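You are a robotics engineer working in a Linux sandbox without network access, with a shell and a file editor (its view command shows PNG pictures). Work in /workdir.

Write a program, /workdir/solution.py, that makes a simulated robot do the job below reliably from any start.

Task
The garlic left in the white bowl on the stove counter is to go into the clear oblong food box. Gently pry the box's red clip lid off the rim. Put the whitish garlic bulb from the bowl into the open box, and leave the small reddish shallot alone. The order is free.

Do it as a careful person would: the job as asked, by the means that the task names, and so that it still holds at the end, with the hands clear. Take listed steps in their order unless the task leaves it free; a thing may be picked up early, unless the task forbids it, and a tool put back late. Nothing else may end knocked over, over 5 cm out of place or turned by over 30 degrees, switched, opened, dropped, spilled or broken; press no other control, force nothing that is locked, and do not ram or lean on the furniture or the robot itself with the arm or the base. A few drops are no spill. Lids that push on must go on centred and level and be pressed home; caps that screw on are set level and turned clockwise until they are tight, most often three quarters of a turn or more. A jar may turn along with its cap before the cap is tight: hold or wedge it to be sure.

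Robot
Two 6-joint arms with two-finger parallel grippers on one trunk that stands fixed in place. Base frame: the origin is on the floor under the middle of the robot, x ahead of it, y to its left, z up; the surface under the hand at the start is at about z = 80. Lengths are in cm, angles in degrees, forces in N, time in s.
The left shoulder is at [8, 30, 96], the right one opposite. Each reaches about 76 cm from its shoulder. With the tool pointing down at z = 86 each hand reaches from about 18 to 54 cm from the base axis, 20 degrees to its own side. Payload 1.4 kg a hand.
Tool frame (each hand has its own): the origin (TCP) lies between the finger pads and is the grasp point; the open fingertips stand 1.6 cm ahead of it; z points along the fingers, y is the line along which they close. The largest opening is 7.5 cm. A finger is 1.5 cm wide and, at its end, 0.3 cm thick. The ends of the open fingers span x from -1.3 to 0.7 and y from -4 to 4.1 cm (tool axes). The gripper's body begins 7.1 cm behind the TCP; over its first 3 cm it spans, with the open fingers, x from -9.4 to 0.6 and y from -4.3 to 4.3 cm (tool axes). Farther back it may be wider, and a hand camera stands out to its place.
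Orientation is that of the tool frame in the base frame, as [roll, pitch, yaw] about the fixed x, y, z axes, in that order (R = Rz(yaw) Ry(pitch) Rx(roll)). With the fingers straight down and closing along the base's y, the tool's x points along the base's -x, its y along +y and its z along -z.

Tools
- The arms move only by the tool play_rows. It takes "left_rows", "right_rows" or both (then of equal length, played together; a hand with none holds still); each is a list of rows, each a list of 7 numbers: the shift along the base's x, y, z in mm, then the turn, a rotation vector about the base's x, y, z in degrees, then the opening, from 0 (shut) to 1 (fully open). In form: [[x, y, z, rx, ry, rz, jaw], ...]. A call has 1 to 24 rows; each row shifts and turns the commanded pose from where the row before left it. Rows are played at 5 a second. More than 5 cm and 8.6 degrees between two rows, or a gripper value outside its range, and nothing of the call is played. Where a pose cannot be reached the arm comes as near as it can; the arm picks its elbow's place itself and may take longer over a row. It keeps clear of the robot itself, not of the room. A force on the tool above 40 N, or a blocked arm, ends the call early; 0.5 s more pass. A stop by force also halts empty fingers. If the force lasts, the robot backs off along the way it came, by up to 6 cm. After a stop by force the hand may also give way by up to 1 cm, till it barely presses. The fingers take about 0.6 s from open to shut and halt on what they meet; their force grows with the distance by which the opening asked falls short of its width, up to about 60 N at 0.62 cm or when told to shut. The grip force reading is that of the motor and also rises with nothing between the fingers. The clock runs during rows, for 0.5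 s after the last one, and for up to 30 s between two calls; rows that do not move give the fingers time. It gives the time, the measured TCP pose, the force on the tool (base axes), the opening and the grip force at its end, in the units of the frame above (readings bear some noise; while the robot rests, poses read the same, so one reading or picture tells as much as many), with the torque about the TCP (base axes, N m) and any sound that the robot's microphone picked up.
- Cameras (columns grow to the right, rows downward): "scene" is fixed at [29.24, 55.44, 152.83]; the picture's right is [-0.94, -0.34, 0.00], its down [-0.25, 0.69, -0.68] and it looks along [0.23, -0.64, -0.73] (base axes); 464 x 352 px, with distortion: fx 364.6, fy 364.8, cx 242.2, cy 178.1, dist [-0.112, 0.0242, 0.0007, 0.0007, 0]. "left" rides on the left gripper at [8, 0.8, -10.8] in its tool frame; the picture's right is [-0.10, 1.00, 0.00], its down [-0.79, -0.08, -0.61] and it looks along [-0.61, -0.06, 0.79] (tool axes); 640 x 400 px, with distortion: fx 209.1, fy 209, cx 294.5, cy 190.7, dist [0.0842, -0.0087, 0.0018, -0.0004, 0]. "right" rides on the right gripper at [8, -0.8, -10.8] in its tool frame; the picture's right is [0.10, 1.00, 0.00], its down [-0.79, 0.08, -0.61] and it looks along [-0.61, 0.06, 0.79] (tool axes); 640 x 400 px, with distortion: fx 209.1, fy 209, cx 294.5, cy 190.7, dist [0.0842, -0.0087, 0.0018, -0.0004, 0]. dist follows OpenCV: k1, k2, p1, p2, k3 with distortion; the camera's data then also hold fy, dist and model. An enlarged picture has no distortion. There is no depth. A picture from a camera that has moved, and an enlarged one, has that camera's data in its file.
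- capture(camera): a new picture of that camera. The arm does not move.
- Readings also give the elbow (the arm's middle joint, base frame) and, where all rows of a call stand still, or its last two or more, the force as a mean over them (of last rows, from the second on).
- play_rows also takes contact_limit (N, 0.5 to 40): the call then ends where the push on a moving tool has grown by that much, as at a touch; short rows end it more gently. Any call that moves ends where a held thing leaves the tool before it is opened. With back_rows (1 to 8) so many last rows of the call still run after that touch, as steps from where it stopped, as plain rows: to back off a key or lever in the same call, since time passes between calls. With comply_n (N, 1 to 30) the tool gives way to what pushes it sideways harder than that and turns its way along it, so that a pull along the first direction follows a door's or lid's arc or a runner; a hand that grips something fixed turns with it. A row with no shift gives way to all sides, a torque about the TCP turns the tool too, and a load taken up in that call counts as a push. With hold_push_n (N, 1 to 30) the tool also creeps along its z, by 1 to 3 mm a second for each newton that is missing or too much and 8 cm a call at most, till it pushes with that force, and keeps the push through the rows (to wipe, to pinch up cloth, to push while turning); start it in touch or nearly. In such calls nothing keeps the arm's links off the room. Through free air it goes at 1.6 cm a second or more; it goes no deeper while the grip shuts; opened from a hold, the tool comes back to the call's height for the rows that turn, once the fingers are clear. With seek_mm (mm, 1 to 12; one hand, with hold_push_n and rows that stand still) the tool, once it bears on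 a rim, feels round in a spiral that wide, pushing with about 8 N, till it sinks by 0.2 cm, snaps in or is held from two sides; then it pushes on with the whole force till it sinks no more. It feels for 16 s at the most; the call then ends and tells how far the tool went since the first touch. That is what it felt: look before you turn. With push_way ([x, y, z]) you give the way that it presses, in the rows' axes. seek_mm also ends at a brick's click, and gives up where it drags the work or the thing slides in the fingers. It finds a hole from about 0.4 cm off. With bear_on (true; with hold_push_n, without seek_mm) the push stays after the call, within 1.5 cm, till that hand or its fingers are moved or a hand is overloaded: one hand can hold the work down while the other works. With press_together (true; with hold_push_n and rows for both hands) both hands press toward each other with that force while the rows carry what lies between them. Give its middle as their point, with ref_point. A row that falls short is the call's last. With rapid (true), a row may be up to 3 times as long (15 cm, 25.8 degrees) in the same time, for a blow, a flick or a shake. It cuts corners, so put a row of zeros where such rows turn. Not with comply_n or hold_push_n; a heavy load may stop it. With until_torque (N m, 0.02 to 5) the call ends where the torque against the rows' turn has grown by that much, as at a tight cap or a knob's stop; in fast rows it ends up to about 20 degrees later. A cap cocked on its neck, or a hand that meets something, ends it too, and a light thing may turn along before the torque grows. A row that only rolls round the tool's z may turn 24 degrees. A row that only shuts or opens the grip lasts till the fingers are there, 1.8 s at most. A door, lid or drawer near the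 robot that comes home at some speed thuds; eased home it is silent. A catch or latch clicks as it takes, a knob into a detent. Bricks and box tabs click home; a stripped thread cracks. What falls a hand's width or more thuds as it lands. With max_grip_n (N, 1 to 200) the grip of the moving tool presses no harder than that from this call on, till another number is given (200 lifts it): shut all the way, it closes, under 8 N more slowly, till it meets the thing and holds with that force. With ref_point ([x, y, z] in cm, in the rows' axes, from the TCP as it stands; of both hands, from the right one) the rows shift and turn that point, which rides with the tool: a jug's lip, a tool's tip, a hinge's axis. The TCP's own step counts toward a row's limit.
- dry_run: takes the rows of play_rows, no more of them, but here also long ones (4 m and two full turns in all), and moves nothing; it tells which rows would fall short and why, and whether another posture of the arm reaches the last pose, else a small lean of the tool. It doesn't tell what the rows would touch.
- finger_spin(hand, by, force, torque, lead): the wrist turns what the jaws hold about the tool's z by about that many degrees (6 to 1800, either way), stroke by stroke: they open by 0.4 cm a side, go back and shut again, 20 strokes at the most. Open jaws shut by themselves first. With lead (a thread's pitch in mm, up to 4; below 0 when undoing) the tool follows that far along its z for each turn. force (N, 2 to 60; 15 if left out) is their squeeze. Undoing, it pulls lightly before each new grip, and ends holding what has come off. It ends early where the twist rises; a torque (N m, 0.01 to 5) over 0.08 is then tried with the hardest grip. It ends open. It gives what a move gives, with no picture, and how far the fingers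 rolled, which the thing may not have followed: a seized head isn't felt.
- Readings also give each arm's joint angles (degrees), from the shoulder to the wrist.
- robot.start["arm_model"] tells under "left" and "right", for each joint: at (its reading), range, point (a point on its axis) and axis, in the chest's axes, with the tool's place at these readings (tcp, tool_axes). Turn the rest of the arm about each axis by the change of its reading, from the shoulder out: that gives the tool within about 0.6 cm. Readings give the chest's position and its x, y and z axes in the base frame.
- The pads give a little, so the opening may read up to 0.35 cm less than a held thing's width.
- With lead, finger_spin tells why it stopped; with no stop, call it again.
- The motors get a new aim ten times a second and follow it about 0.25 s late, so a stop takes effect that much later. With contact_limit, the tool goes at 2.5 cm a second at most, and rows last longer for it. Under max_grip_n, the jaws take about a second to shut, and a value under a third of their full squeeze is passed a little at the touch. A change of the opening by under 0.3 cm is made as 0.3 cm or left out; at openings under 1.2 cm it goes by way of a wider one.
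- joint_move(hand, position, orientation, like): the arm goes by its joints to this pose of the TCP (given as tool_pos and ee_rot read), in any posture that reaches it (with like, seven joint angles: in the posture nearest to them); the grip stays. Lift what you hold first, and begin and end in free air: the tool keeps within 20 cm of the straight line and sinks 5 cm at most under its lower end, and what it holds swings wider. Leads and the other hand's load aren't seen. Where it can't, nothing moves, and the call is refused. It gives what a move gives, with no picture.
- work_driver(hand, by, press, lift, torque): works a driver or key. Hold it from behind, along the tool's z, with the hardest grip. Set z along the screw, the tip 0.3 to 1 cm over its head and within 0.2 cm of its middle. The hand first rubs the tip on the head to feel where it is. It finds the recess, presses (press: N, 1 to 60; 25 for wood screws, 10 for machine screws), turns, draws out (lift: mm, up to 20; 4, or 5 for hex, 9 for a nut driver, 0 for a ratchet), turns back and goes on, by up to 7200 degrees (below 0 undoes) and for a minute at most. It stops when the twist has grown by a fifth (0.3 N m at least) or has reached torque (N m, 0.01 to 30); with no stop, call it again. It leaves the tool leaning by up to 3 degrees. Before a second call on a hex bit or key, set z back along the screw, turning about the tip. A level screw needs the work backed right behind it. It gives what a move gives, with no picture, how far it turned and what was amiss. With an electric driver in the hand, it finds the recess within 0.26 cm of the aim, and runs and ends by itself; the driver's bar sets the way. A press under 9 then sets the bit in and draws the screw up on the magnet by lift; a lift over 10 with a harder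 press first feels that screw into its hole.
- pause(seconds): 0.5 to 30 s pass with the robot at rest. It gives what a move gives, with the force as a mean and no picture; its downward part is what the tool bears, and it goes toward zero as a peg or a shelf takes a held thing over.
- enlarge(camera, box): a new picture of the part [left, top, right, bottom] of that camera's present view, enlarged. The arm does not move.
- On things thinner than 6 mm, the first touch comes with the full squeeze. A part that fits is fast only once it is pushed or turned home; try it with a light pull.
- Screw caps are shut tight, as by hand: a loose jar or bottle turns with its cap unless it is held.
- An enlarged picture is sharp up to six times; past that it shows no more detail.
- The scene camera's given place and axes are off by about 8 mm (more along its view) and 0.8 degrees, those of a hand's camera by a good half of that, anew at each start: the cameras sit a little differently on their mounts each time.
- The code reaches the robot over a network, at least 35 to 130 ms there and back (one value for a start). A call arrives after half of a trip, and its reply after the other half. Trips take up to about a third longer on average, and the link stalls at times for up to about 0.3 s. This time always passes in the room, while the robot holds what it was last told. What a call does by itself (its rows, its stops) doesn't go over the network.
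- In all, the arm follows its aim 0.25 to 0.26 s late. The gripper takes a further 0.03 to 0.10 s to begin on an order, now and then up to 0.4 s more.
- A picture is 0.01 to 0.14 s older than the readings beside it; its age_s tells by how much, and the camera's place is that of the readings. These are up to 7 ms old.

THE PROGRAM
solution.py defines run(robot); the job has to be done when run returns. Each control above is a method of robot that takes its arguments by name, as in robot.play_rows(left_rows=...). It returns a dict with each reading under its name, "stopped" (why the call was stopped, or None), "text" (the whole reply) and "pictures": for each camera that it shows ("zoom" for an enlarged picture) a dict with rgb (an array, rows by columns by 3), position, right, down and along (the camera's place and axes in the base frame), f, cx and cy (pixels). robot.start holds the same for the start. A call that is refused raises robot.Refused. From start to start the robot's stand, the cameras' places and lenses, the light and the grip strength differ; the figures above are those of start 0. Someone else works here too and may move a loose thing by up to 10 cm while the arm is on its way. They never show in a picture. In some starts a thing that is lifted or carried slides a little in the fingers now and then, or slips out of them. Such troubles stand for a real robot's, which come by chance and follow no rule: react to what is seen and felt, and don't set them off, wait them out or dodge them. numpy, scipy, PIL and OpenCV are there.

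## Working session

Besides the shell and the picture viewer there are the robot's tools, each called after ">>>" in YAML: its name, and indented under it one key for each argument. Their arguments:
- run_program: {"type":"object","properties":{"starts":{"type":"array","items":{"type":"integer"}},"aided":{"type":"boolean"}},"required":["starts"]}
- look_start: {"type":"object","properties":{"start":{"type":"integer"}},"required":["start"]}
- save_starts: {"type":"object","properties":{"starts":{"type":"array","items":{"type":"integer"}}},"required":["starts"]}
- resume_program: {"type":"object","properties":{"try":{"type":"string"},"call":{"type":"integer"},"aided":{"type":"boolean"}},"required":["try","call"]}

Start 0 reads:
time: 0.0
left_tool_pos: [39.66, 29.99, 88.55]
left_ee_rot: [-179.7, 0.0, 179.9]
left_wrist_force: [-0.2, -0.3, 0.2]
left_torque: [0.01, -0.04, 0.01]
left_opening: 7.5
left_finger_force: 0.1
left_joint angles: [-0.1, 26.7, 0.0, 93.2, 60.1, 89.7, -0.2]
left_elbow: [19.9, 29.99, 119.61]
right_tool_pos: [39.73, -29.93, 88.44]
right_ee_rot: [-179.6, 0.0, -179.5]
right_wrist_force: [-0.1, 0.1, 0.0]
right_torque: [0.01, 0.0, 0.02]
right_opening: 7.5
right_finger_force: 0.0
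right_joint angles: [0.3, 26.8, 0.0, 93.3, 59.9, 90.4, -0.2]
right_elbow: [19.91, -29.88, 119.59]
chest position: [-0.01, -0.01, 96.0]
chest axes: [[1.0, 0.0, 0.0], [0.0, 1.0, 0.0], [0.0, 0.0, 1.0]]
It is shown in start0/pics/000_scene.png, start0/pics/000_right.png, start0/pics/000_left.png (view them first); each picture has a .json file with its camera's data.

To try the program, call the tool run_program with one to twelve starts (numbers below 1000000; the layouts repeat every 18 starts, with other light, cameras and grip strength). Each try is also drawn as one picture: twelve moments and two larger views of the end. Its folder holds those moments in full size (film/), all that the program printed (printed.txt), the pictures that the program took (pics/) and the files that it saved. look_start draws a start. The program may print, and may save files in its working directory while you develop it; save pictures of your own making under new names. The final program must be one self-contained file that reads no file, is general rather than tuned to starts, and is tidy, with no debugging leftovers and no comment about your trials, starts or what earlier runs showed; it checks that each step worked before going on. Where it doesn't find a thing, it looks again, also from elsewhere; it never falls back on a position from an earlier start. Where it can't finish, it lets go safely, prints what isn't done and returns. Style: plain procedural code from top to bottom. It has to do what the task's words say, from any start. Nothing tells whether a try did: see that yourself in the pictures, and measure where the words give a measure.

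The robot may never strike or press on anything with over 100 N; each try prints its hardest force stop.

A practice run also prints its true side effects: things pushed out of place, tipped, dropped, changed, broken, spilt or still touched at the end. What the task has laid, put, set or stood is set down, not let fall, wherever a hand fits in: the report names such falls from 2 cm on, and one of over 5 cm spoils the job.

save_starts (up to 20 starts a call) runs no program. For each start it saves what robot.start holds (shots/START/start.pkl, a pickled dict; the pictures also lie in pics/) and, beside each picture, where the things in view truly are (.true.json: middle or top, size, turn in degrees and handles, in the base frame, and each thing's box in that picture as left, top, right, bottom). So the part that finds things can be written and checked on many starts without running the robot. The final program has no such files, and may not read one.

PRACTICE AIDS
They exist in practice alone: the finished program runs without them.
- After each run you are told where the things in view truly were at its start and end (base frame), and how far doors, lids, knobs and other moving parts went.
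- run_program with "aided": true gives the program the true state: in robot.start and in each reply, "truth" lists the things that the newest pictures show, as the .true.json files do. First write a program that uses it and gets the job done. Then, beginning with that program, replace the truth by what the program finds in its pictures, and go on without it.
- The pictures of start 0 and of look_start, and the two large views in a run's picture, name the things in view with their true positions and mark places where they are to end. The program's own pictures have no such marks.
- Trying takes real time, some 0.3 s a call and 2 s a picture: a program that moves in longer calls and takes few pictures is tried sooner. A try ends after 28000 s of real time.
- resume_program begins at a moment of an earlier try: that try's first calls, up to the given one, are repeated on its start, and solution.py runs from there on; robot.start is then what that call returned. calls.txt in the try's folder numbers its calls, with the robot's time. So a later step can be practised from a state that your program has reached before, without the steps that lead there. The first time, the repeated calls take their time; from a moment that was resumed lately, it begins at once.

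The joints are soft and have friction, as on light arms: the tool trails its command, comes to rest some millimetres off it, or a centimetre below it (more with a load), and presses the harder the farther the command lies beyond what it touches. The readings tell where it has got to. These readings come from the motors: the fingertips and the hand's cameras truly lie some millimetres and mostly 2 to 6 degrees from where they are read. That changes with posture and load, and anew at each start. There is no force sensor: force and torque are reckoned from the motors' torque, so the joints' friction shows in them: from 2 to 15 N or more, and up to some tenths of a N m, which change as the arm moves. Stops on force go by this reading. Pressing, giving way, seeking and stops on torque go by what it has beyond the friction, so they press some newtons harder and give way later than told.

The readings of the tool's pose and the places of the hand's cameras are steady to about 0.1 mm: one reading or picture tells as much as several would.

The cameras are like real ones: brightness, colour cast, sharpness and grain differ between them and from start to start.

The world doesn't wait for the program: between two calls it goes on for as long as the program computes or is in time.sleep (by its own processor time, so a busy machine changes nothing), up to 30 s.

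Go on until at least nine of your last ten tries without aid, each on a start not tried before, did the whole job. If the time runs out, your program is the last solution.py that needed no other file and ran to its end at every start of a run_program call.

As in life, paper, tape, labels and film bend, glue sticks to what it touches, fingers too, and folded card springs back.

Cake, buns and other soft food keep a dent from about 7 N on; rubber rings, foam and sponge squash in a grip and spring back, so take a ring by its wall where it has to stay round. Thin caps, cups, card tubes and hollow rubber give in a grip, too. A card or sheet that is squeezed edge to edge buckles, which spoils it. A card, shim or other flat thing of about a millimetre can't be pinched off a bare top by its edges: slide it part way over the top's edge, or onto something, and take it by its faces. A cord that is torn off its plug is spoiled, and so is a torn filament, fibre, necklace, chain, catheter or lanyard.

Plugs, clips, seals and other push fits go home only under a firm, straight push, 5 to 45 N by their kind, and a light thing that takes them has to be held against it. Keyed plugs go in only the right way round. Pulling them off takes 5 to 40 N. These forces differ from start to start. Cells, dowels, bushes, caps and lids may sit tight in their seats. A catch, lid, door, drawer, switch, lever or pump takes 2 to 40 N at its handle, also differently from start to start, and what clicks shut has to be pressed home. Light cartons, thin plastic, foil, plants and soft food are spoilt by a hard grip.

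```bash
cd /workdir; ls -laR . | head -50; cat start0/pics/*.json; nproc; python3 -c "import numpy, scipy, cv2, PIL; print(numpy.__version__, scipy.__version__, cv2.__version__, PIL.__version__)"
```

```text
.:
total 16
drwxr-xr-x  4 agent agent 4096 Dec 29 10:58 .
drwxr-xr-x 22 root  root  4096 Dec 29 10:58 ..
drwxr-xr-x  2 agent agent 4096 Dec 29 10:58 pics
drwxr-xr-x  3 agent agent 4096 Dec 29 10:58 start0

./pics:
total 8
drwxr-xr-x 2 agent agent 4096 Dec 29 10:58 .
drwxr-xr-x 4 agent agent 4096 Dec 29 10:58 ..

./start0:
total 12
drwxr-xr-x 3 agent agent 4096 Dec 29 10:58 .
drwxr-xr-x 4 agent agent 4096 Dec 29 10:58 ..
drwxr-xr-x 2 agent agent 4096 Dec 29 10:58 pics

./start0/pics:
total 992
drwxr-xr-x 2 agent agent   4096 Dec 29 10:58 .
drwxr-xr-x 3 agent agent   4096 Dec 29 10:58 ..
-rw-r--r-- 1 agent agent    268 Jan  1  1970 000_left.json
-rw-r--r-- 1 agent agent 348366 Jan  1  1970 000_left.png
-rw-r--r-- 1 agent agent    274 Jan  1  1970 000_right.json
-rw-r--r-- 1 agent agent 357043 Jan  1  1970 000_right.png
-rw-r--r-- 1 agent agent    274 Jan  1  1970 000_scene.json
-rw-r--r-- 1 agent agent 281086 Jan  1  1970 000_scene.png
{"position": [31.7, 30.87, 99.25], "right": [0.1, 0.995, -0.006], "down": [0.7873, -0.0755, 0.612], "along": [0.6085, -0.066, -0.7908], "f": 209.1, "cx": 294.5, "cy": 190.7, "fy": 209.0, "dist": [0.0842, -0.0087, 0.0018, -0.0004, 0], "model": "radial", "age_s": 0.047}{"position": [31.73, -30.84, 99.27], "right": [-0.106, 0.9944, -0.0066], "down": [0.7862, 0.0878, 0.6117], "along": [0.6089, 0.0596, -0.791], "f": 209.1, "cx": 294.5, "cy": 190.7, "fy": 209.0, "dist": [0.0842, -0.0087, 0.0018, -0.0004, 0], "model": "radial", "age_s": 0.018}{"position": [29.24, 55.44, 152.83], "right": [-0.9419, -0.3359, 0.0], "down": [-0.2451, 0.6872, -0.6838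], "along": [0.2297, -0.6441, -0.7296], "f": 364.6, "cx": 242.2, "cy": 178.1, "fy": 364.8, "dist": [-0.112, 0.0242, 0.0007, 0.0007, 0], "model": "radial", "age_s": 0.096}2
2.3.5 1.16.1 4.12.0 12.3.0
```

View /workdir/start0/pics/000_scene.png

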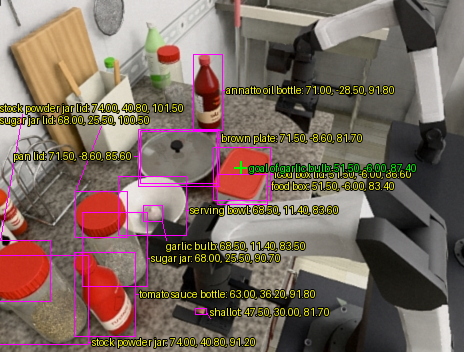

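View /workdir/start0/pics/000_right.png

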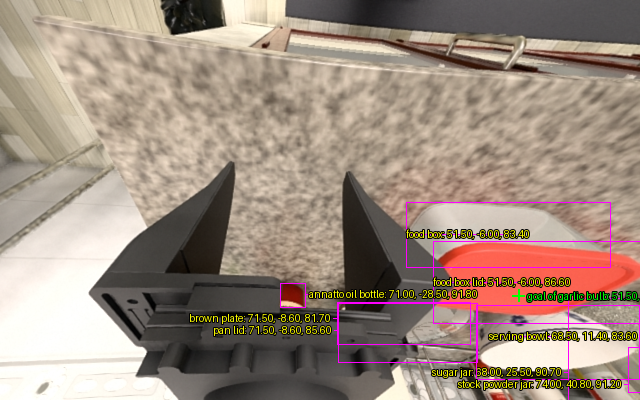

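View /workdir/start0/pics/000_left.png

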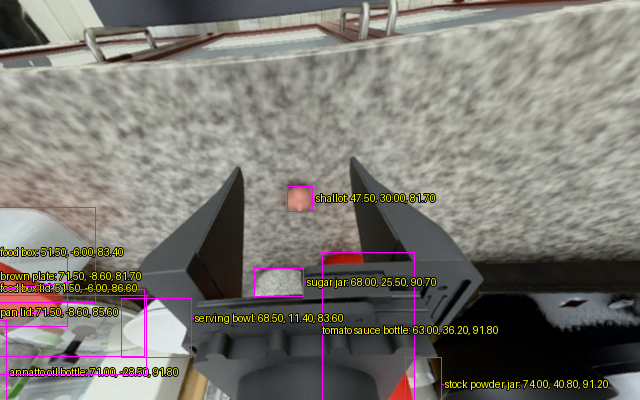

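>>> save_starts:
  starts: [0,1,2,3,4,5,6,7,8,9,10,11,12,13,14,15,16,17]

```text
shots/0: start.pkl, pics/000_scene.true.json, pics/000_right.true.json, pics/000_left.true.json
shots/1: start.pkl, pics/000_scene.true.json, pics/000_right.true.json, pics/000_left.true.json
shots/2: start.pkl, pics/000_scene.true.json, pics/000_right.true.json, pics/000_left.true.json
shots/3: start.pkl, pics/000_scene.true.json, pics/000_right.true.json, pics/000_left.true.json
shots/4: start.pkl, pics/000_scene.true.json, pics/000_right.true.json, pics/000_left.true.json
shots/5: start.pkl, pics/000_scene.true.json, pics/000_right.true.json, pics/000_left.true.json
shots/6: start.pkl, pics/000_scene.true.json, pics/000_right.true.json, pics/000_left.true.json
shots/7: start.pkl, pics/000_scene.true.json, pics/000_right.true.json, pics/000_left.true.json
shots/8: start.pkl, pics/000_scene.true.json, pics/000_right.true.json, pics/000_left.true.json
shots/9: start.pkl, pics/000_scene.true.json, pics/000_right.true.json, pics/000_left.true.json
shots/10: start.pkl, pics/000_scene.true.json, pics/000_right.true.json, pics/000_left.true.json
shots/11: start.pkl, pics/000_scene.true.json, pics/000_right.true.json, pics/000_left.true.json
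shots/12: start.pkl, pics/000_scene.true.json, pics/000_right.true.json, pics/000_left.true.json
shots/13: start.pkl, pics/000_scene.true.json, pics/000_right.true.json, pics/000_left.true.json
shots/14: start.pkl, pics/000_scene.true.json, pics/000_right.true.json, pics/000_left.true.json
shots/15: start.pkl, pics/000_scene.true.json, pics/000_right.true.json, pics/000_left.true.json
shots/16: start.pkl, pics/000_scene.true.json, pics/000_right.true.json, pics/000_left.true.json
shots/17: start.pkl, pics/000_scene.true.json, pics/000_right.true.json, pics/000_left.true.json
```

```bash
cd /workdir; ls shots/0 shots/0/pics; cat shots/0/pics/000_scene.true.json; python3 -c "
import pickle
s=pickle.load(open('shots/0/start.pkl','rb'))
for k,v in s.items():
    if k=='pictures':
        for c,p in v.items(): print(c,{a:(b if a!='rgb' else b.shape) for a,b in p.items()})
    else: print(k,v)
"
```

```text
shots/0:
pics
start.pkl

shots/0/pics:
000_left.json
000_left.png
000_left.true.json
000_right.json
000_right.png
000_right.true.json
000_scene.json
000_scene.png
000_scene.true.json
{"time_s": 0.0, "things": [{"name": "food box", "centre": [51.5, -6.0, 83.4], "size": [15.7, 10.8, 6.7], "yaw": -90.0, "tilt": 0, "foot_top_z": [80.0, 86.7], "box": [217, 174, 267, 204]}, {"name": "garlic bulb", "centre": [68.5, 11.4, 83.5], "size": [4.5, 4.5, 4.2], "yaw": -90.0, "tilt": 0, "foot_top_z": [81.4, 85.6], "box": [143, 205, 162, 221]}, {"name": "shallot", "centre": [47.5, 30.0, 81.7], "size": [2.9, 2.9, 3.4], "yaw": -90.0, "tilt": 0, "foot_top_z": [80.0, 83.4], "box": [195, 308, 206, 314]}, {"name": "tomato sauce bottle", "centre": [63.0, 36.2, 91.8], "size": [7.2, 5.0, 23.5], "yaw": -90.0, "tilt": 0, "foot_top_z": [80.0, 103.5], "box": [74, 252, 135, 336]}, {"name": "food box lid",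 "centre": [51.5, -6.0, 86.6], "size": [16.9, 11.6, 1.0], "yaw": -90.0, "tilt": 0, "foot_top_z": [86.2, 87.1], "box": [213, 147, 270, 200]}, {"name": "sugar jar", "centre": [68.0, 25.5, 90.7], "size": [9.2, 9.2, 21.3], "yaw": -90.0, "tilt": 0, "foot_top_z": [80.0, 101.3], "box": [82, 212, 147, 286]}, {"name": "sugar jar lid", "centre": [68.0, 25.5, 100.5], "size": [8.8, 8.7, 2.4], "yaw": -90.0, "tilt": 0, "foot_top_z": [99.3, 101.7], "box": [75, 191, 127, 237]}, {"name": "annatto oil bottle", "centre": [71.0, -28.5, 91.8], "size": [7.6, 7.6, 23.5], "yaw": -90.0, "tilt": 0, "foot_top_z": [80.0, 103.5], "box": [193, 54, 222, 130]}, {"name": "serving bowl", "centre": [68.5, 11.4, 83.6], "size": [17.0, 16.2, 7.2], "yaw": -90.0, "tilt": 0, "foot_top_z": [80.0, 87.2], "box": [118, 176, 186, 235]}, {"name": "stock powder jar", "centre": [74.0, 40.8, 91.2], "size": [10.0, 10.0, 22.3], "yaw": -90.0, "tilt": 0, "foot_top_z": [80.0, 102.3], "box": [-3, 255, 88, 344]}, {"name": "stock powder jar lid", "centre": [74.0, 40.8, 101.5], "size": [9.6, 9.5, 2.4], "yaw": -90.0, "tilt": 0, "foot_top_z": [100.3, 102.7], "box": [-5, 240, 50, 301]}, {"name": "pan lid", "centre": [71.5, -8.6, 85.6], "size": [22.4, 22.4, 4.6], "yaw": -90.0, "tilt": 0, "foot_top_z": [83.3, 87.9], "box": [138, 129, 219, 186]}, {"name": "brown plate", "centre": [71.5, -8.6, 81.7], "size": [22.0, 20.9, 3.3], "yaw": -90.0, "tilt": 0, "foot_top_z": [80.0, 83.3], "box": [140, 131, 217, 183]}]}stopped None
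text time: 0.0
left_tool_pos: [39.66, 29.99, 88.55]
left_ee_rot: [-179.7, 0.0, 179.9]
left_wrist_force: [-0.2, -0.3, 0.2]
left_torque: [0.01, -0.04, 0.01]
left_opening: 7.5
left_finger_force: 0.1
left_joint angles: [-0.1, 26.7, 0.0, 93.2, 60.1, 89.7, -0.2]
left_elbow: [19.9, 29.99, 119.61]
right_tool_pos: [39.73, -29.93, 88.44]
right_ee_rot: [-179.6, 0.0, -179.5]
right_wrist_force: [-0.1, 0.1, 0.0]
right_torque: [0.01, 0.0, 0.02]
right_opening: 7.5
right_finger_force: 0.0
right_joint angles: [0.3, 26.8, 0.0, 93.3, 59.9, 90.4, -0.2]
right_elbow: [19.91, -29.88, 119.59]
chest position: [-0.01, -0.01, 96.0]
chest axes: [[1.0, 0.0, 0.0], [0.0, 1.0, 0.0], [0.0, 0.0, 1.0]]
time 0.0
left_tool_pos [39.66, 29.99, 88.55]
left_ee_rot [-179.7, 0.0, 179.9]
left_wrist_force [-0.2, -0.3, 0.2]
left_torque [0.01, -0.04, 0.01]
left_opening 7.5
left_finger_force 0.1
left_joint angles [-0.1, 26.7, 0.0, 93.2, 60.1, 89.7, -0.2]
left_elbow [19.9, 29.99, 119.61]
right_tool_pos [39.73, -29.93, 88.44]
right_ee_rot [-179.6, 0.0, -179.5]
right_wrist_force [-0.1, 0.1, 0.0]
right_torque [0.01, 0.0, 0.02]
right_opening 7.5
right_finger_force 0.0
right_joint angles [0.3, 26.8, 0.0, 93.3, 59.9, 90.4, -0.2]
right_elbow [19.91, -29.88, 119.59]
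chest position [-0.01, -0.01, 96.0]
chest axes [[1.0, 0.0, 0.0], [0.0, 1.0, 0.0], [0.0, 0.0, 1.0]]
scene {'position': array([ 29.24,  55.44, 152.83]), 'right': array([-0.9419, -0.3359,  0.    ]), 'down': array([-0.2451,  0.6872, -0.6838]), 'along': array([ 0.2297, -0.6441, -0.7296]), 'f': 364.6, 'cx': 242.2, 'cy': 178.1, 'fy': 364.8, 'dist': array([-0.112 ,  0.0242,  0.0007,  0.0007,  0.    ]), 'model': 'radial', 'age_s': 0.096, 'rgb': (352, 464, 3)}
right {'position': array([ 31.73, -30.84,  99.27]), 'right': array([-0.106 ,  0.9944, -0.0066]), 'down': array([0.7862, 0.0878, 0.6117]), 'along': array([ 0.6089,  0.0596, -0.791 ]), 'f': 209.1, 'cx': 294.5, 'cy': 190.7, 'fy': 209.0, 'dist': array([ 0.0842, -0.0087,  0.0018, -0.0004,  0.    ]), 'model': 'radial', 'age_s': 0.018, 'rgb': (400, 640, 3)}
left {'position': array([31.7 , 30.87, 99.25]), 'right': array([ 0.1  ,  0.995, -0.006]), 'down': array([ 0.7873, -0.0755,  0.612 ]), 'along': array([ 0.6085, -0.066 , -0.7908]), 'f': 209.1, 'cx': 294.5, 'cy': 190.7, 'fy': 209.0, 'dist': array([ 0.0842, -0.0087,  0.0018, -0.0004,  0.    ]), 'model': 'radial', 'age_s': 0.047, 'rgb': (400, 640, 3)}
arm_model {'left': {'at': [-0.14, 26.72, 0.0, 93.23, 60.07, 89.68, -0.23], 'range': [[-148.0, 173.0], [-88.0, 118.0], [0.0, 0.0], [2.0, 175.0], [-88.0, 88.0], [2.0, 178.0], [-118.0, 118.0]], 'point': [[6.0, 30.0, -4.09], [8.0, 30.0, 0.0], [8.0, 30.0, 0.0], [19.87, 30.03, 23.58], [44.09, 30.09, 16.55], [48.04, 30.11, 9.15], [44.09, 30.08, 5.62]], 'axis': [[0.0, 0.0, -1.0], [-0.0025, 1.0, 0.0], [0.0, 0.0, 0.0], [-0.0025, 1.0, 0.0], [-0.0025, 1.0, 0.0], [1.0, 0.0025, -0.0003], [0.0003, 0.0055, 1.0]], 'slides': [False, False, False, False, False, False, False], 'tcp': [39.69, 30.01, -7.48], 'tool_axes': [[-1.0, 0.0014, 0.0003], [0.0014, 1.0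, -0.0055], [-0.0003, -0.0055, -1.0]]}, 'right': {'at': [0.3, 26.82, 0.0, 93.27, 59.87, 90.37, -0.23], 'range': [[-148.0, 173.0], [-88.0, 118.0], [0.0, 0.0], [2.0, 175.0], [-88.0, 88.0], [2.0, 178.0], [-118.0, 118.0]], 'point': [[6.0, -30.0, -4.09], [8.0, -29.99, 0.0], [8.0, -29.99, 0.0], [19.91, -29.92, 23.56], [44.12, -29.79, 16.47], [48.07, -29.78, 9.07], [44.12, -29.82, 5.54]], 'axis': [[0.0, 0.0, 1.0], [-0.0053, 1.0, 0.0], [0.0, 0.0, 0.0], [-0.0053, 1.0, 0.0], [-0.0053, 1.0, 0.0], [-1.0, -0.0053, -0.0007], [0.0007, -0.0064, -1.0]], 'slides': [False, False, False, False, False, False, False], 'tcp': [39.73, -29.94, -7.56], 'tool_axes': [[-1.0, -0.0093, -0.0007], [-0.0093, 0.9999, -0.0064], [0.0007, -0.0064, -1.0]]}}
```

```bash
cd /workdir; python3 -c "
import pickle, numpy as np
from PIL import Image
ims=[pickle.load(open(f'shots/{i}/start.pkl','rb'))['pictures']['scene']['rgb'] for i in range(18)]
for j in range(2):
    a=np.vstack([np.hstack(ims[j*9+r*3:j*9+r*3+3]) for r in range(3)])
    Image.fromarray(a).save(f'pics/m{j}.png')
"
```

```text
(no output)
```

View /workdir/pics/m0.png

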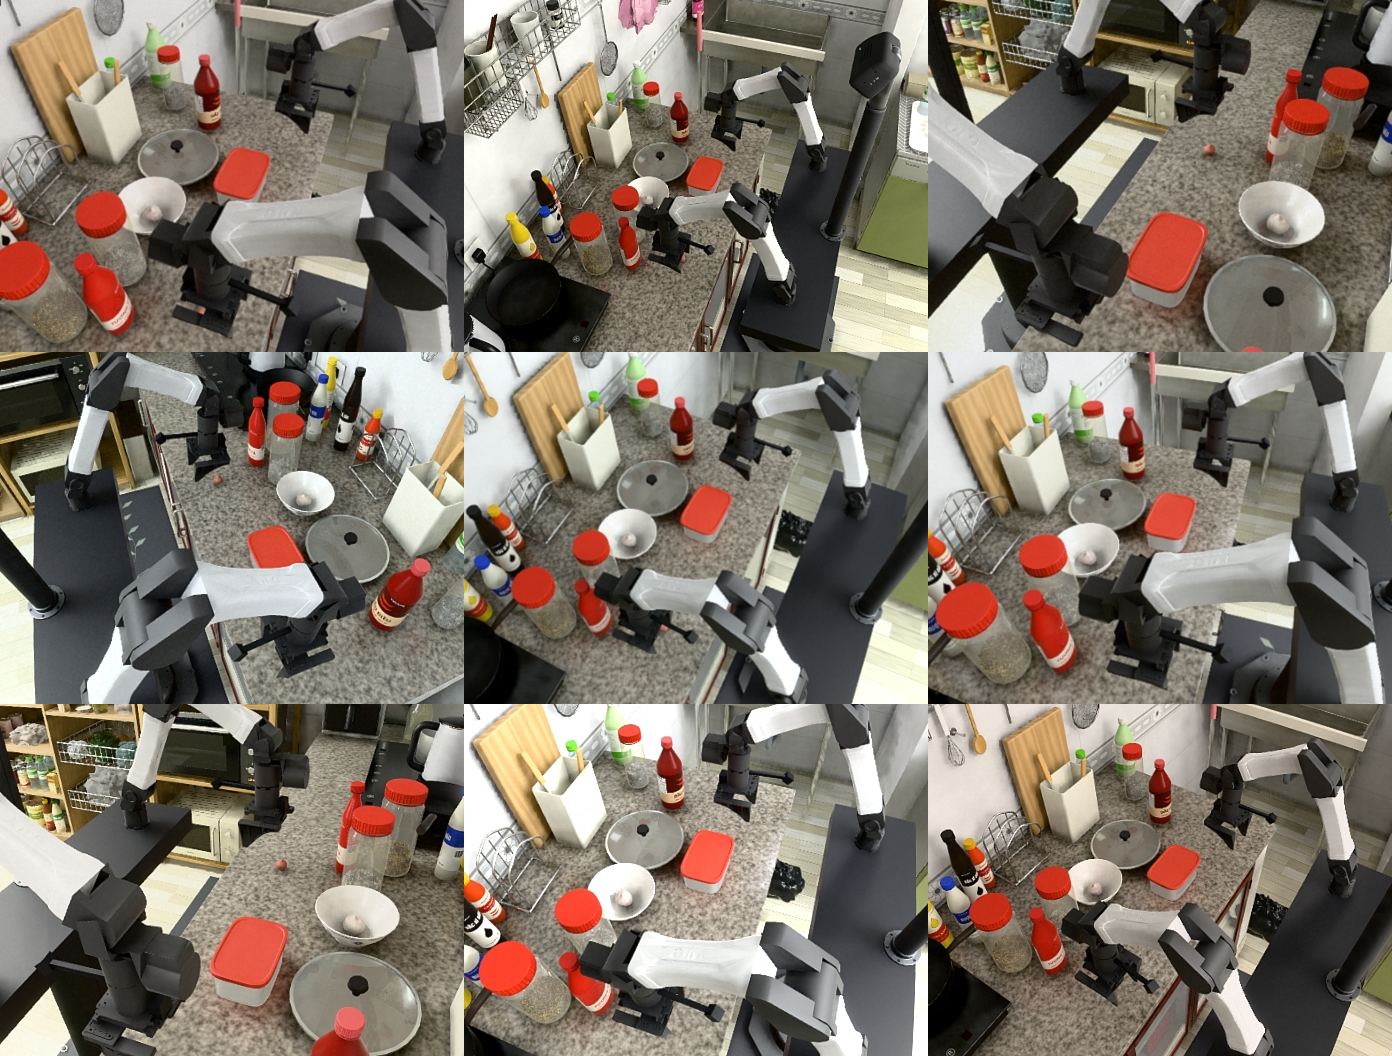

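View /workdir/pics/m1.png

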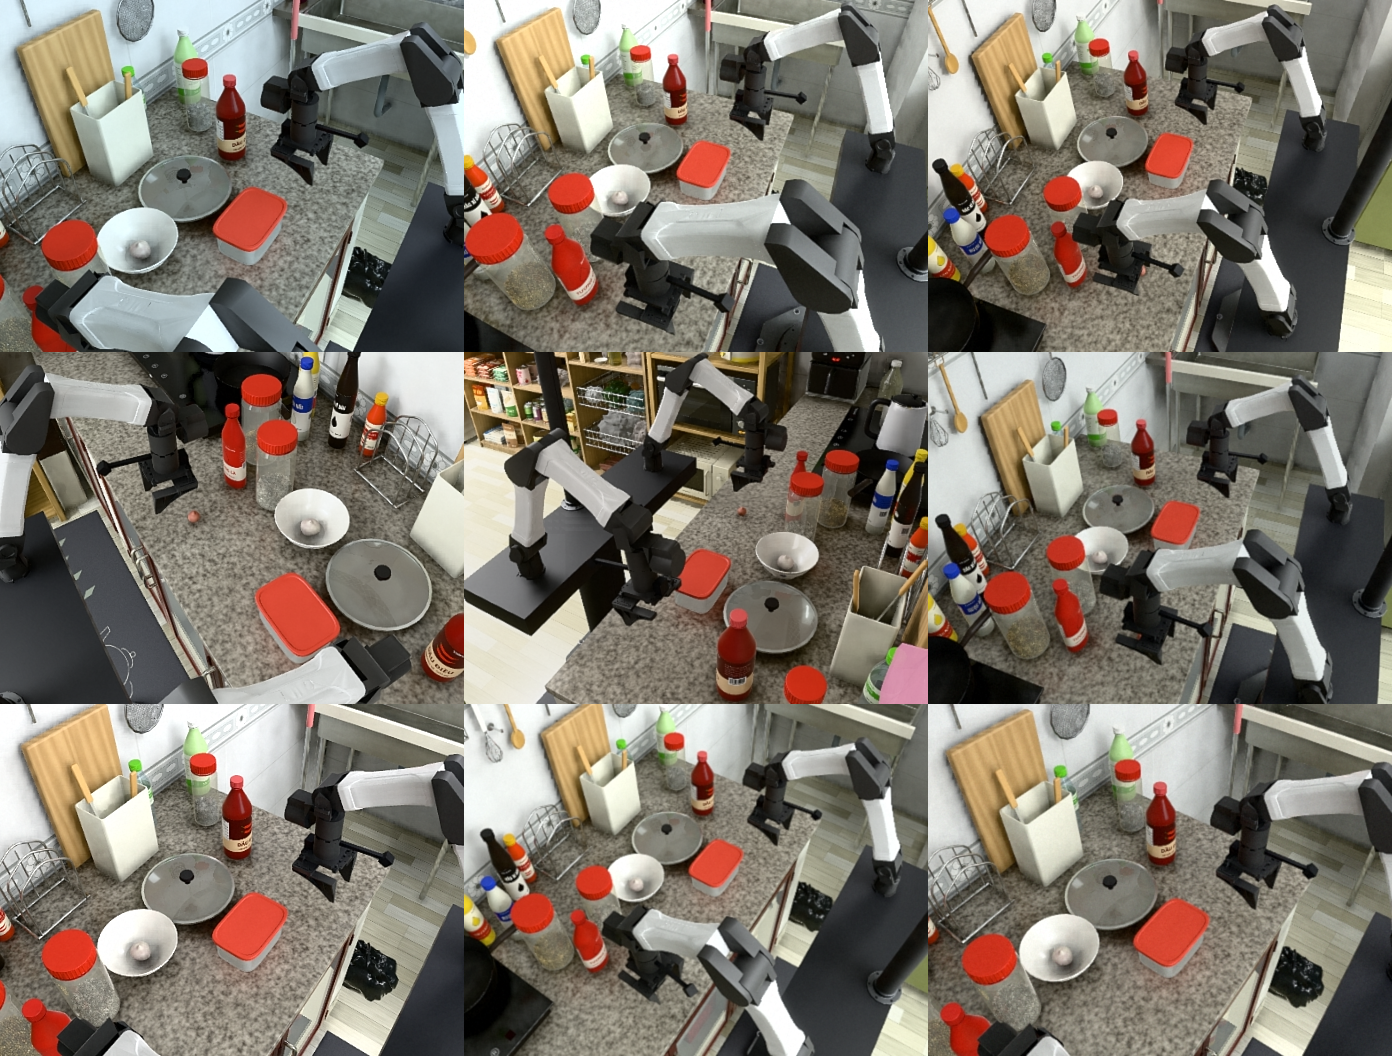

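```bash
cd /workdir; python3 -c "
import pickle, json
for i in range(18):
    s=pickle.load(open(f'shots/{i}/start.pkl','rb'))
    print('==',i,s['left_tool_pos'],s['right_tool_pos'],s['pictures']['scene']['position'], s['pictures']['scene']['along'],s['chest position'])
    d={}
    for c in ['scene','left','right']:
        for t in json.load(open(f'shots/{i}/pics/000_{c}.true.json'))['things']: d[t['name']]=t
    for n in sorted(d):
        t=d[n]
        if 'jar lid' in n: continue
        if i>0 and n not in ('food box','food box lid','garlic bulb','shallot','serving bowl'): print('    ',n,t['centre'][:2],end=';'); continue
        print('\n ',n,t['centre'],t['size'],t['yaw'],t['tilt'],t['foot_top_z'],end='')
    print()
"
```

```text
== 0 [39.66, 29.99, 88.55] [39.73, -29.93, 88.44] [ 29.24  55.44 152.83] [ 0.2297 -0.6441 -0.7296] [-0.01, -0.01, 96.0]

  annatto oil bottle [71.0, -28.5, 91.8] [7.6, 7.6, 23.5] -90.0 0 [80.0, 103.5]
  brown plate [71.5, -8.6, 81.7] [22.0, 20.9, 3.3] -90.0 0 [80.0, 83.3]
  food box [51.5, -6.0, 83.4] [15.7, 10.8, 6.7] -90.0 0 [80.0, 86.7]
  food box lid [51.5, -6.0, 86.6] [16.9, 11.6, 1.0] -90.0 0 [86.2, 87.1]
  garlic bulb [68.5, 11.4, 83.5] [4.5, 4.5, 4.2] -90.0 0 [81.4, 85.6]
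  pan lid [71.5, -8.6, 85.6] [22.4, 22.4, 4.6] -90.0 0 [83.3, 87.9]
  serving bowl [68.5, 11.4, 83.6] [17.0, 16.2, 7.2] -90.0 0 [80.0, 87.2]
  shallot [47.5, 30.0, 81.7] [2.9, 2.9, 3.4] -90.0 0 [80.0, 83.4]
  stock powder jar [74.0, 40.8, 91.2] [10.0, 10.0, 22.3] -90.0 0 [80.0, 102.3]
  sugar jar [68.0, 25.5, 90.7] [9.2, 9.2, 21.3] -90.0 0 [80.0, 101.3]
  tomato sauce bottle [63.0, 36.2, 91.8] [7.2, 5.0, 23.5] -90.0 0 [80.0, 103.5]
== 1 [39.58, 29.83, 88.79] [39.53, -29.94, 88.45] [  6.6   99.72 209.78] [ 0.2278 -0.6367 -0.7367] [0.0, 0.0, 95.99]
     annatto oil bottle [66.0, -33.5];     brown plate [66.5, -13.6];
  food box [46.5, -11.0, 83.4] [15.7, 10.8, 6.7] -90.0 0 [80.0, 86.7]
  food box lid [46.5, -11.0, 86.6] [16.9, 11.6, 1.0] -90.0 0 [86.2, 87.1]
  garlic bulb [63.5, 6.4, 83.5] [4.5, 4.5, 4.2] -90.0 0 [81.4, 85.6]     hob right zone button [60.0, 64.0];     pan lid [66.5, -13.6];     salt jar [81.0, -39.3];
  serving bowl [63.5, 6.4, 83.6] [17.0, 16.2, 7.2] -90.0 0 [80.0, 87.2]
  shallot [42.5, 25.0, 81.7] [2.9, 2.9, 3.4] -90.0 0 [80.0, 83.4]     stock powder jar [69.0, 35.8];     sugar jar [63.0, 20.5];     tomato sauce bottle [58.0, 31.2];
== 2 [39.73, 29.65, 88.56] [39.74, -30.01, 88.51] [ 69.85 -57.16 150.07] [-0.2672  0.6814 -0.6814] [-0.0, 0.0, 96.0]
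     annatto oil bottle [71.0, -33.5];     brown plate [71.5, -13.6];
  food box [51.5, -11.0, 83.4] [15.7, 10.8, 6.7] -90.0 0 [80.0, 86.7]
  food box lid [51.5, -11.0, 86.6] [16.9, 11.6, 1.0] -90.0 0 [86.2, 87.1]
  garlic bulb [68.5, 6.4, 83.5] [4.5, 4.5, 4.2] -90.0 0 [81.4, 85.6]     hob right zone button [65.0, 64.0];     pan lid [71.5, -13.6];
  serving bowl [68.5, 6.4, 83.6] [17.0, 16.2, 7.2] -90.0 0 [80.0, 87.2]
  shallot [47.5, 25.0, 81.7] [2.9, 2.9, 3.4] -90.0 0 [80.0, 83.4]     stock powder jar [74.0, 35.8];     sugar jar [68.0, 20.5];     tomato sauce bottle [63.0, 31.2];
== 3 [39.92, 29.77, 88.42] [39.91, -29.95, 88.42] [ 26.13 -48.72 157.9 ] [ 0.2165  0.5908 -0.7772] [0.01, 0.0, 96.01]
     annatto oil bottle [71.0, -28.5];     brown plate [71.5, -8.6];
  food box [51.5, -6.0, 83.4] [15.7, 10.8, 6.7] -90.0 0 [80.0, 86.7]
  food box lid [51.5, -6.0, 86.6] [16.9, 11.6, 1.0] -90.0 0 [86.2, 87.1]
  garlic bulb [68.5, 11.4, 83.5] [4.5, 4.5, 4.2] -90.0 0 [81.4, 85.6]     pan lid [71.5, -8.6];
  serving bowl [68.5, 11.4, 83.6] [17.0, 16.2, 7.2] -90.0 0 [80.0, 87.2]
  shallot [47.5, 30.0, 81.7] [2.9, 2.9, 3.4] -90.0 0 [80.0, 83.4]     stock powder jar [74.0, 40.8];     sugar jar [68.0, 25.5];     tomato sauce bottle [63.0, 36.2];
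== 4 [39.75, 29.9, 88.47] [39.33, -29.93, 88.42] [ 14.67  58.81 192.29] [ 0.2298 -0.4952 -0.8378] [-0.0, 0.01, 96.03]
     annatto oil bottle [66.0, -33.5];     brown plate [66.5, -13.6];     cooking wine bottle [83.0, 36.5];
  food box [46.5, -11.0, 83.4] [15.7, 10.8, 6.7] -90.0 0 [80.0, 86.7]
  food box lid [46.5, -11.0, 86.6] [16.9, 11.6, 1.0] -90.0 0 [86.2, 87.1]
  garlic bulb [63.5, 6.4, 83.5] [4.5, 4.5, 4.2] -90.0 0 [81.4, 85.6]     hob right zone button [60.0, 64.0];     pan lid [66.5, -13.6];     salt jar [81.0, -39.3];
  serving bowl [63.5, 6.4, 83.6] [17.0, 16.2, 7.2] -90.0 0 [80.0, 87.2]
  shallot [42.5, 25.0, 81.7] [2.9, 2.9, 3.4] -90.0 0 [80.0, 83.4]     stock powder jar [69.0, 35.8];     sugar jar [63.0, 20.5];     tomato sauce bottle [58.0, 31.2];
== 5 [39.74, 29.69, 88.51] [39.73, -30.3, 88.46] [ 31.85  56.25 152.38] [ 0.1901 -0.672  -0.7158] [-0.01, -0.01, 96.01]
     annatto oil bottle [71.0, -33.5];     brown plate [71.5, -13.6];
  food box [51.5, -11.0, 83.4] [15.7, 10.8, 6.7] -90.0 0 [80.0, 86.7]
  food box lid [51.5, -11.0, 86.6] [16.9, 11.6, 1.0] -90.0 0 [86.2, 87.1]
  garlic bulb [68.5, 6.4, 83.5] [4.5, 4.5, 4.2] -90.0 0 [81.4, 85.6]     hob right zone button [65.0, 64.0];     pan lid [71.5, -13.6];
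  serving bowl [68.5, 6.4, 83.6] [17.0, 16.2, 7.2] -90.0 0 [80.0, 87.2]
  shallot [47.5, 25.0, 81.7] [2.9, 2.9, 3.4] -90.0 0 [80.0, 83.4]     stock powder jar [74.0, 35.8];     sugar jar [68.0, 20.5];     tomato sauce bottle [63.0, 31.2];
== 6 [39.32, 29.74, 89.0] [39.38, -30.35, 88.47] [ 70.14 -61.04 145.66] [-0.2698  0.7564 -0.5959] [0.01, -0.01, 95.98]
     annatto oil bottle [71.0, -28.5];     brown plate [71.5, -8.6];
  food box [51.5, -6.0, 83.4] [15.7, 10.8, 6.7] -90.0 0 [80.0, 86.7]
  food box lid [51.5, -6.0, 86.6] [16.9, 11.6, 1.0] -90.0 0 [86.2, 87.1]
  garlic bulb [68.5, 11.4, 83.5] [4.5, 4.5, 4.2] -90.0 0 [81.4, 85.6]     pan lid [71.5, -8.6];
  serving bowl [68.5, 11.4, 83.6] [17.0, 16.2, 7.2] -90.0 0 [80.0, 87.2]
  shallot [47.5, 30.0, 81.7] [2.9, 2.9, 3.4] -90.0 0 [80.0, 83.4]     stock powder jar [74.0, 40.8];     sugar jar [68.0, 25.5];     tomato sauce bottle [63.0, 36.2];
== 7 [39.78, 30.08, 88.62] [39.86, -29.85, 88.48] [ 27.14  45.27 161.61] [ 0.1816 -0.5373 -0.8236] [0.01, 0.0, 96.01]
     annatto oil bottle [66.0, -33.5];     brown plate [66.5, -13.6];
  food box [46.5, -11.0, 83.4] [15.7, 10.8, 6.7] -90.0 0 [80.0, 86.7]
  food box lid [46.5, -11.0, 86.6] [16.9, 11.6, 1.0] -90.0 0 [86.2, 87.1]
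  garlic bulb [63.5, 6.4, 83.5] [4.5, 4.5, 4.2] -90.0 0 [81.4, 85.6]     hob right zone button [60.0, 64.0];     pan lid [66.5, -13.6];     salt jar [81.0, -39.3];
  serving bowl [63.5, 6.4, 83.6] [17.0, 16.2, 7.2] -90.0 0 [80.0, 87.2]
  shallot [42.5, 25.0, 81.7] [2.9, 2.9, 3.4] -90.0 0 [80.0, 83.4]     stock powder jar [69.0, 35.8];     sugar jar [63.0, 20.5];     tomato sauce bottle [58.0, 31.2];
== 8 [39.76, 30.25, 88.54] [39.75, -30.09, 88.44] [  6.26  65.01 183.92] [ 0.3381 -0.5496 -0.764 ] [0.01, -0.01, 96.02]
     annatto oil bottle [71.0, -33.5];     brown plate [71.5, -13.6];
  food box [51.5, -11.0, 83.4] [15.7, 10.8, 6.7] -90.0 0 [80.0, 86.7]
  food box lid [51.5, -11.0, 86.6] [16.9, 11.6, 1.0] -90.0 0 [86.2, 87.1]
  garlic bulb [68.5, 6.4, 83.5] [4.5, 4.5, 4.2] -90.0 0 [81.4, 85.6]     hob right zone button [65.0, 64.0];     pan lid [71.5, -13.6];
  serving bowl [68.5, 6.4, 83.6] [17.0, 16.2, 7.2] -90.0 0 [80.0, 87.2]
  shallot [47.5, 25.0, 81.7] [2.9, 2.9, 3.4] -90.0 0 [80.0, 83.4]     stock powder jar [74.0, 35.8];     sugar jar [68.0, 20.5];     tomato sauce bottle [63.0, 31.2];
== 9 [39.8, 29.96, 88.61] [39.79, -30.29, 88.44] [ 14.54  42.8  158.55] [ 0.3845 -0.625  -0.6793] [0.01, -0.0, 95.99]
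     annatto oil bottle [66.0, -33.5];     brown plate [66.5, -13.6];
  food box [46.5, -11.0, 83.4] [15.7, 10.8, 6.7] -90.0 0 [80.0, 86.7]
  food box lid [46.5, -11.0, 86.6] [16.9, 11.6, 1.0] -90.0 0 [86.2, 87.1]
  garlic bulb [63.5, 6.4, 83.5] [4.5, 4.5, 4.2] -90.0 0 [81.4, 85.6]     hob right zone button [60.0, 64.0];     pan lid [66.5, -13.6];     salt jar [81.0, -39.3];
  serving bowl [63.5, 6.4, 83.6] [17.0, 16.2, 7.2] -90.0 0 [80.0, 87.2]
  shallot [42.5, 25.0, 81.7] [2.9, 2.9, 3.4] -90.0 0 [80.0, 83.4]     stock powder jar [69.0, 35.8];     sugar jar [63.0, 20.5];     tomato sauce bottle [58.0, 31.2];
== 10 [39.77, 30.13, 88.55] [39.87, -29.86, 88.48] [ 25.83  52.96 154.05] [ 0.2526 -0.6305 -0.734 ] [-0.01, 0.01, 96.0]
     annatto oil bottle [71.0, -33.5];     brown plate [71.5, -13.6];
  food box [51.5, -11.0, 83.4] [15.7, 10.8, 6.7] -90.0 0 [80.0, 86.7]
  food box lid [51.5, -11.0, 86.6] [16.9, 11.6, 1.0] -90.0 0 [86.2, 87.1]
  garlic bulb [68.5, 6.4, 83.5] [4.5, 4.5, 4.2] -90.0 0 [81.4, 85.6]     hob right zone button [65.0, 64.0];     pan lid [71.5, -13.6];
  serving bowl [68.5, 6.4, 83.6] [17.0, 16.2, 7.2] -90.0 0 [80.0, 87.2]
  shallot [47.5, 25.0, 81.7] [2.9, 2.9, 3.4] -90.0 0 [80.0, 83.4]     stock powder jar [74.0, 35.8];     sugar jar [68.0, 20.5];     tomato sauce bottle [63.0, 31.2];
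== 11 [39.59, 29.95, 88.52] [39.79, -30.25, 88.43] [ 17.59  70.94 184.19] [ 0.2099 -0.6013 -0.771 ] [-0.0, 0.01, 96.0]
     annatto oil bottle [66.0, -33.5];     brown plate [66.5, -13.6];
  food box [46.5, -11.0, 83.4] [15.7, 10.8, 6.7] -90.0 0 [80.0, 86.7]
  food box lid [46.5, -11.0, 86.6] [16.9, 11.6, 1.0] -90.0 0 [86.2, 87.1]
  garlic bulb [63.5, 6.4, 83.5] [4.5, 4.5, 4.2] -90.0 0 [81.4, 85.6]     hob right zone button [60.0, 64.0];     pan lid [66.5, -13.6];     salt jar [81.0, -39.3];
  serving bowl [63.5, 6.4, 83.6] [17.0, 16.2, 7.2] -90.0 0 [80.0, 87.2]
  shallot [42.5, 25.0, 81.7] [2.9, 2.9, 3.4] -90.0 0 [80.0, 83.4]     stock powder jar [69.0, 35.8];     sugar jar [63.0, 20.5];     tomato sauce bottle [58.0, 31.2];
== 12 [39.86, 29.88, 88.56] [39.54, -30.06, 88.44] [ 23.03 -38.7  164.28] [ 0.323   0.5266 -0.7864] [-0.0, -0.0, 95.98]
     annatto oil bottle [71.0, -33.5];     brown plate [71.5, -13.6];
  food box [51.5, -11.0, 83.4] [15.7, 10.8, 6.7] -90.0 0 [80.0, 86.7]
  food box lid [51.5, -11.0, 86.6] [16.9, 11.6, 1.0] -90.0 0 [86.2, 87.1]
  garlic bulb [68.5, 6.4, 83.5] [4.5, 4.5, 4.2] -90.0 0 [81.4, 85.6]     hob right zone button [65.0, 64.0];     pan lid [71.5, -13.6];
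  serving bowl [68.5, 6.4, 83.6] [17.0, 16.2, 7.2] -90.0 0 [80.0, 87.2]
  shallot [47.5, 25.0, 81.7] [2.9, 2.9, 3.4] -90.0 0 [80.0, 83.4]     stock powder jar [74.0, 35.8];     sugar jar [68.0, 20.5];     tomato sauce bottle [63.0, 31.2];
== 13 [39.65, 29.72, 89.45] [39.95, -30.33, 88.76] [ 83.87 -83.41 164.81] [-0.3524  0.713  -0.6062] [0.02, -0.0, 96.01]
     annatto oil bottle [66.0, -33.5];     brown plate [66.5, -13.6];
  food box [46.5, -11.0, 83.4] [15.7, 10.8, 6.7] -90.0 0 [80.0, 86.7]
  food box lid [46.5, -11.0, 86.6] [16.9, 11.6, 1.0] -90.0 0 [86.2, 87.1]
  garlic bulb [63.5, 6.4, 83.5] [4.5, 4.5, 4.2] -90.0 0 [81.4, 85.6]     hob right zone button [60.0, 64.0];     pan lid [66.5, -13.6];     salt jar [81.0, -39.3];
  serving bowl [63.5, 6.4, 83.6] [17.0, 16.2, 7.2] -90.0 0 [80.0, 87.2]
  shallot [42.5, 25.0, 81.7] [2.9, 2.9, 3.4] -90.0 0 [80.0, 83.4]     stock powder jar [69.0, 35.8];     sugar jar [63.0, 20.5];     tomato sauce bottle [58.0, 31.2];
== 14 [39.75, 29.72, 88.58] [39.8, -29.87, 88.47] [ 19.73  77.3  178.23] [ 0.2333 -0.6545 -0.7191] [-0.01, -0.01, 96.01]
     annatto oil bottle [71.0, -33.5];     brown plate [71.5, -13.6];
  food box [51.5, -11.0, 83.4] [15.7, 10.8, 6.7] -90.0 0 [80.0, 86.7]
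  food box lid [51.5, -11.0, 86.6] [16.9, 11.6, 1.0] -90.0 0 [86.2, 87.1]
  garlic bulb [68.5, 6.4, 83.5] [4.5, 4.5, 4.2] -90.0 0 [81.4, 85.6]     hob right zone button [65.0, 64.0];     pan lid [71.5, -13.6];
  serving bowl [68.5, 6.4, 83.6] [17.0, 16.2, 7.2] -90.0 0 [80.0, 87.2]
  shallot [47.5, 25.0, 81.7] [2.9, 2.9, 3.4] -90.0 0 [80.0, 83.4]     stock powder jar [74.0, 35.8];     sugar jar [68.0, 20.5];     tomato sauce bottle [63.0, 31.2];
== 15 [39.75, 30.21, 88.45] [39.95, -30.29, 88.43] [ 20.26  37.06 164.2 ] [ 0.3771 -0.5517 -0.7439] [0.01, 0.0, 95.98]
     annatto oil bottle [71.0, -33.5];     brown plate [71.5, -13.6];
  food box [51.5, -11.0, 83.4] [15.7, 10.8, 6.7] -90.0 0 [80.0, 86.7]
  food box lid [51.5, -11.0, 86.6] [16.9, 11.6, 1.0] -90.0 0 [86.2, 87.1]
  garlic bulb [68.5, 6.4, 83.5] [4.5, 4.5, 4.2] -90.0 0 [81.4, 85.6]     hob right zone button [65.0, 64.0];     pan lid [71.5, -13.6];
  serving bowl [68.5, 6.4, 83.6] [17.0, 16.2, 7.2] -90.0 0 [80.0, 87.2]
  shallot [47.5, 25.0, 81.7] [2.9, 2.9, 3.4] -90.0 0 [80.0, 83.4]     stock powder jar [74.0, 35.8];     sugar jar [68.0, 20.5];     tomato sauce bottle [63.0, 31.2];
== 16 [39.85, 29.76, 88.61] [39.73, -30.1, 88.48] [  9.11  60.88 187.77] [ 0.3143 -0.5144 -0.7979] [-0.0, 0.01, 96.02]
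     annatto oil bottle [71.0, -33.5];     brown plate [71.5, -13.6];
  food box [51.5, -11.0, 83.4] [15.7, 10.8, 6.7] -90.0 0 [80.0, 86.7]
  food box lid [51.5, -11.0, 86.6] [16.9, 11.6, 1.0] -90.0 0 [86.2, 87.1]
  garlic bulb [68.5, 6.4, 83.5] [4.5, 4.5, 4.2] -90.0 0 [81.4, 85.6]     hob right zone button [65.0, 64.0];     pan lid [71.5, -13.6];
  serving bowl [68.5, 6.4, 83.6] [17.0, 16.2, 7.2] -90.0 0 [80.0, 87.2]
  shallot [47.5, 25.0, 81.7] [2.9, 2.9, 3.4] -90.0 0 [80.0, 83.4]     stock powder jar [74.0, 35.8];     sugar jar [68.0, 20.5];     tomato sauce bottle [63.0, 31.2];
== 17 [39.63, 30.21, 88.51] [39.81, -30.35, 88.45] [ 19.85  36.08 164.6 ] [ 0.3833 -0.5396 -0.7496] [0.01, -0.01, 96.02]
     annatto oil bottle [71.0, -33.5];     brown plate [71.5, -13.6];
  food box [51.5, -11.0, 83.4] [15.7, 10.8, 6.7] -90.0 0 [80.0, 86.7]
  food box lid [51.5, -11.0, 86.6] [16.9, 11.6, 1.0] -90.0 0 [86.2, 87.1]
  garlic bulb [68.5, 6.4, 83.5] [4.5, 4.5, 4.2] -90.0 0 [81.4, 85.6]     hob right zone button [65.0, 64.0];     pan lid [71.5, -13.6];
  serving bowl [68.5, 6.4, 83.6] [17.0, 16.2, 7.2] -90.0 0 [80.0, 87.2]
  shallot [47.5, 25.0, 81.7] [2.9, 2.9, 3.4] -90.0 0 [80.0, 83.4]     stock powder jar [74.0, 35.8];     sugar jar [68.0, 20.5];     tomato sauce bottle [63.0, 31.2];
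```

```bash
mkdir -p /workdir/dev; cd /workdir; cat > solution.py <<'E'
import numpy as np
def proj(p,X):
    d=np.array(X,float)-p['position']
    z=d@p['along']; x=d@p['right']/z; y=d@p['down']/z
    k=p.get('dist',np.zeros(5)); r=x*x+y*y; s=1+k[0]*r+k[1]*r*r
    return np.array([p['cx']+p['f']*x*s,p['cy']+p['f']*y*s])
def run(robot):
    s=robot.start
    T={t['name']:t for t in s['truth']['things']} if isinstance(s['truth'],dict) else {t['name']:t for t in s['truth']}
    print(type(s['truth']), list(T))
    p=s['pictures']['scene']
    for c,w in ((T['food box']['centre'],42),(T['garlic bulb']['centre'],45),(np.array(s['right_tool_pos'])+[0,0,8],60),(np.array(s['left_tool_pos'])+[0,0,8],60)):
        u=proj(p,c)
        try:
            r=robot.enlarge(camera='scene',box=[int(u[0]-w),int(u[1]-w*.76),int(u[0]+w),int(u[1]+w*.76)])
            print(r['text']); print({k:(v if k!='rgb' else v.shape) for k,v in r['pictures']['zoom'].items()})
        except robot.Refused as e: print(e)
E
```

```text
(no output)
```

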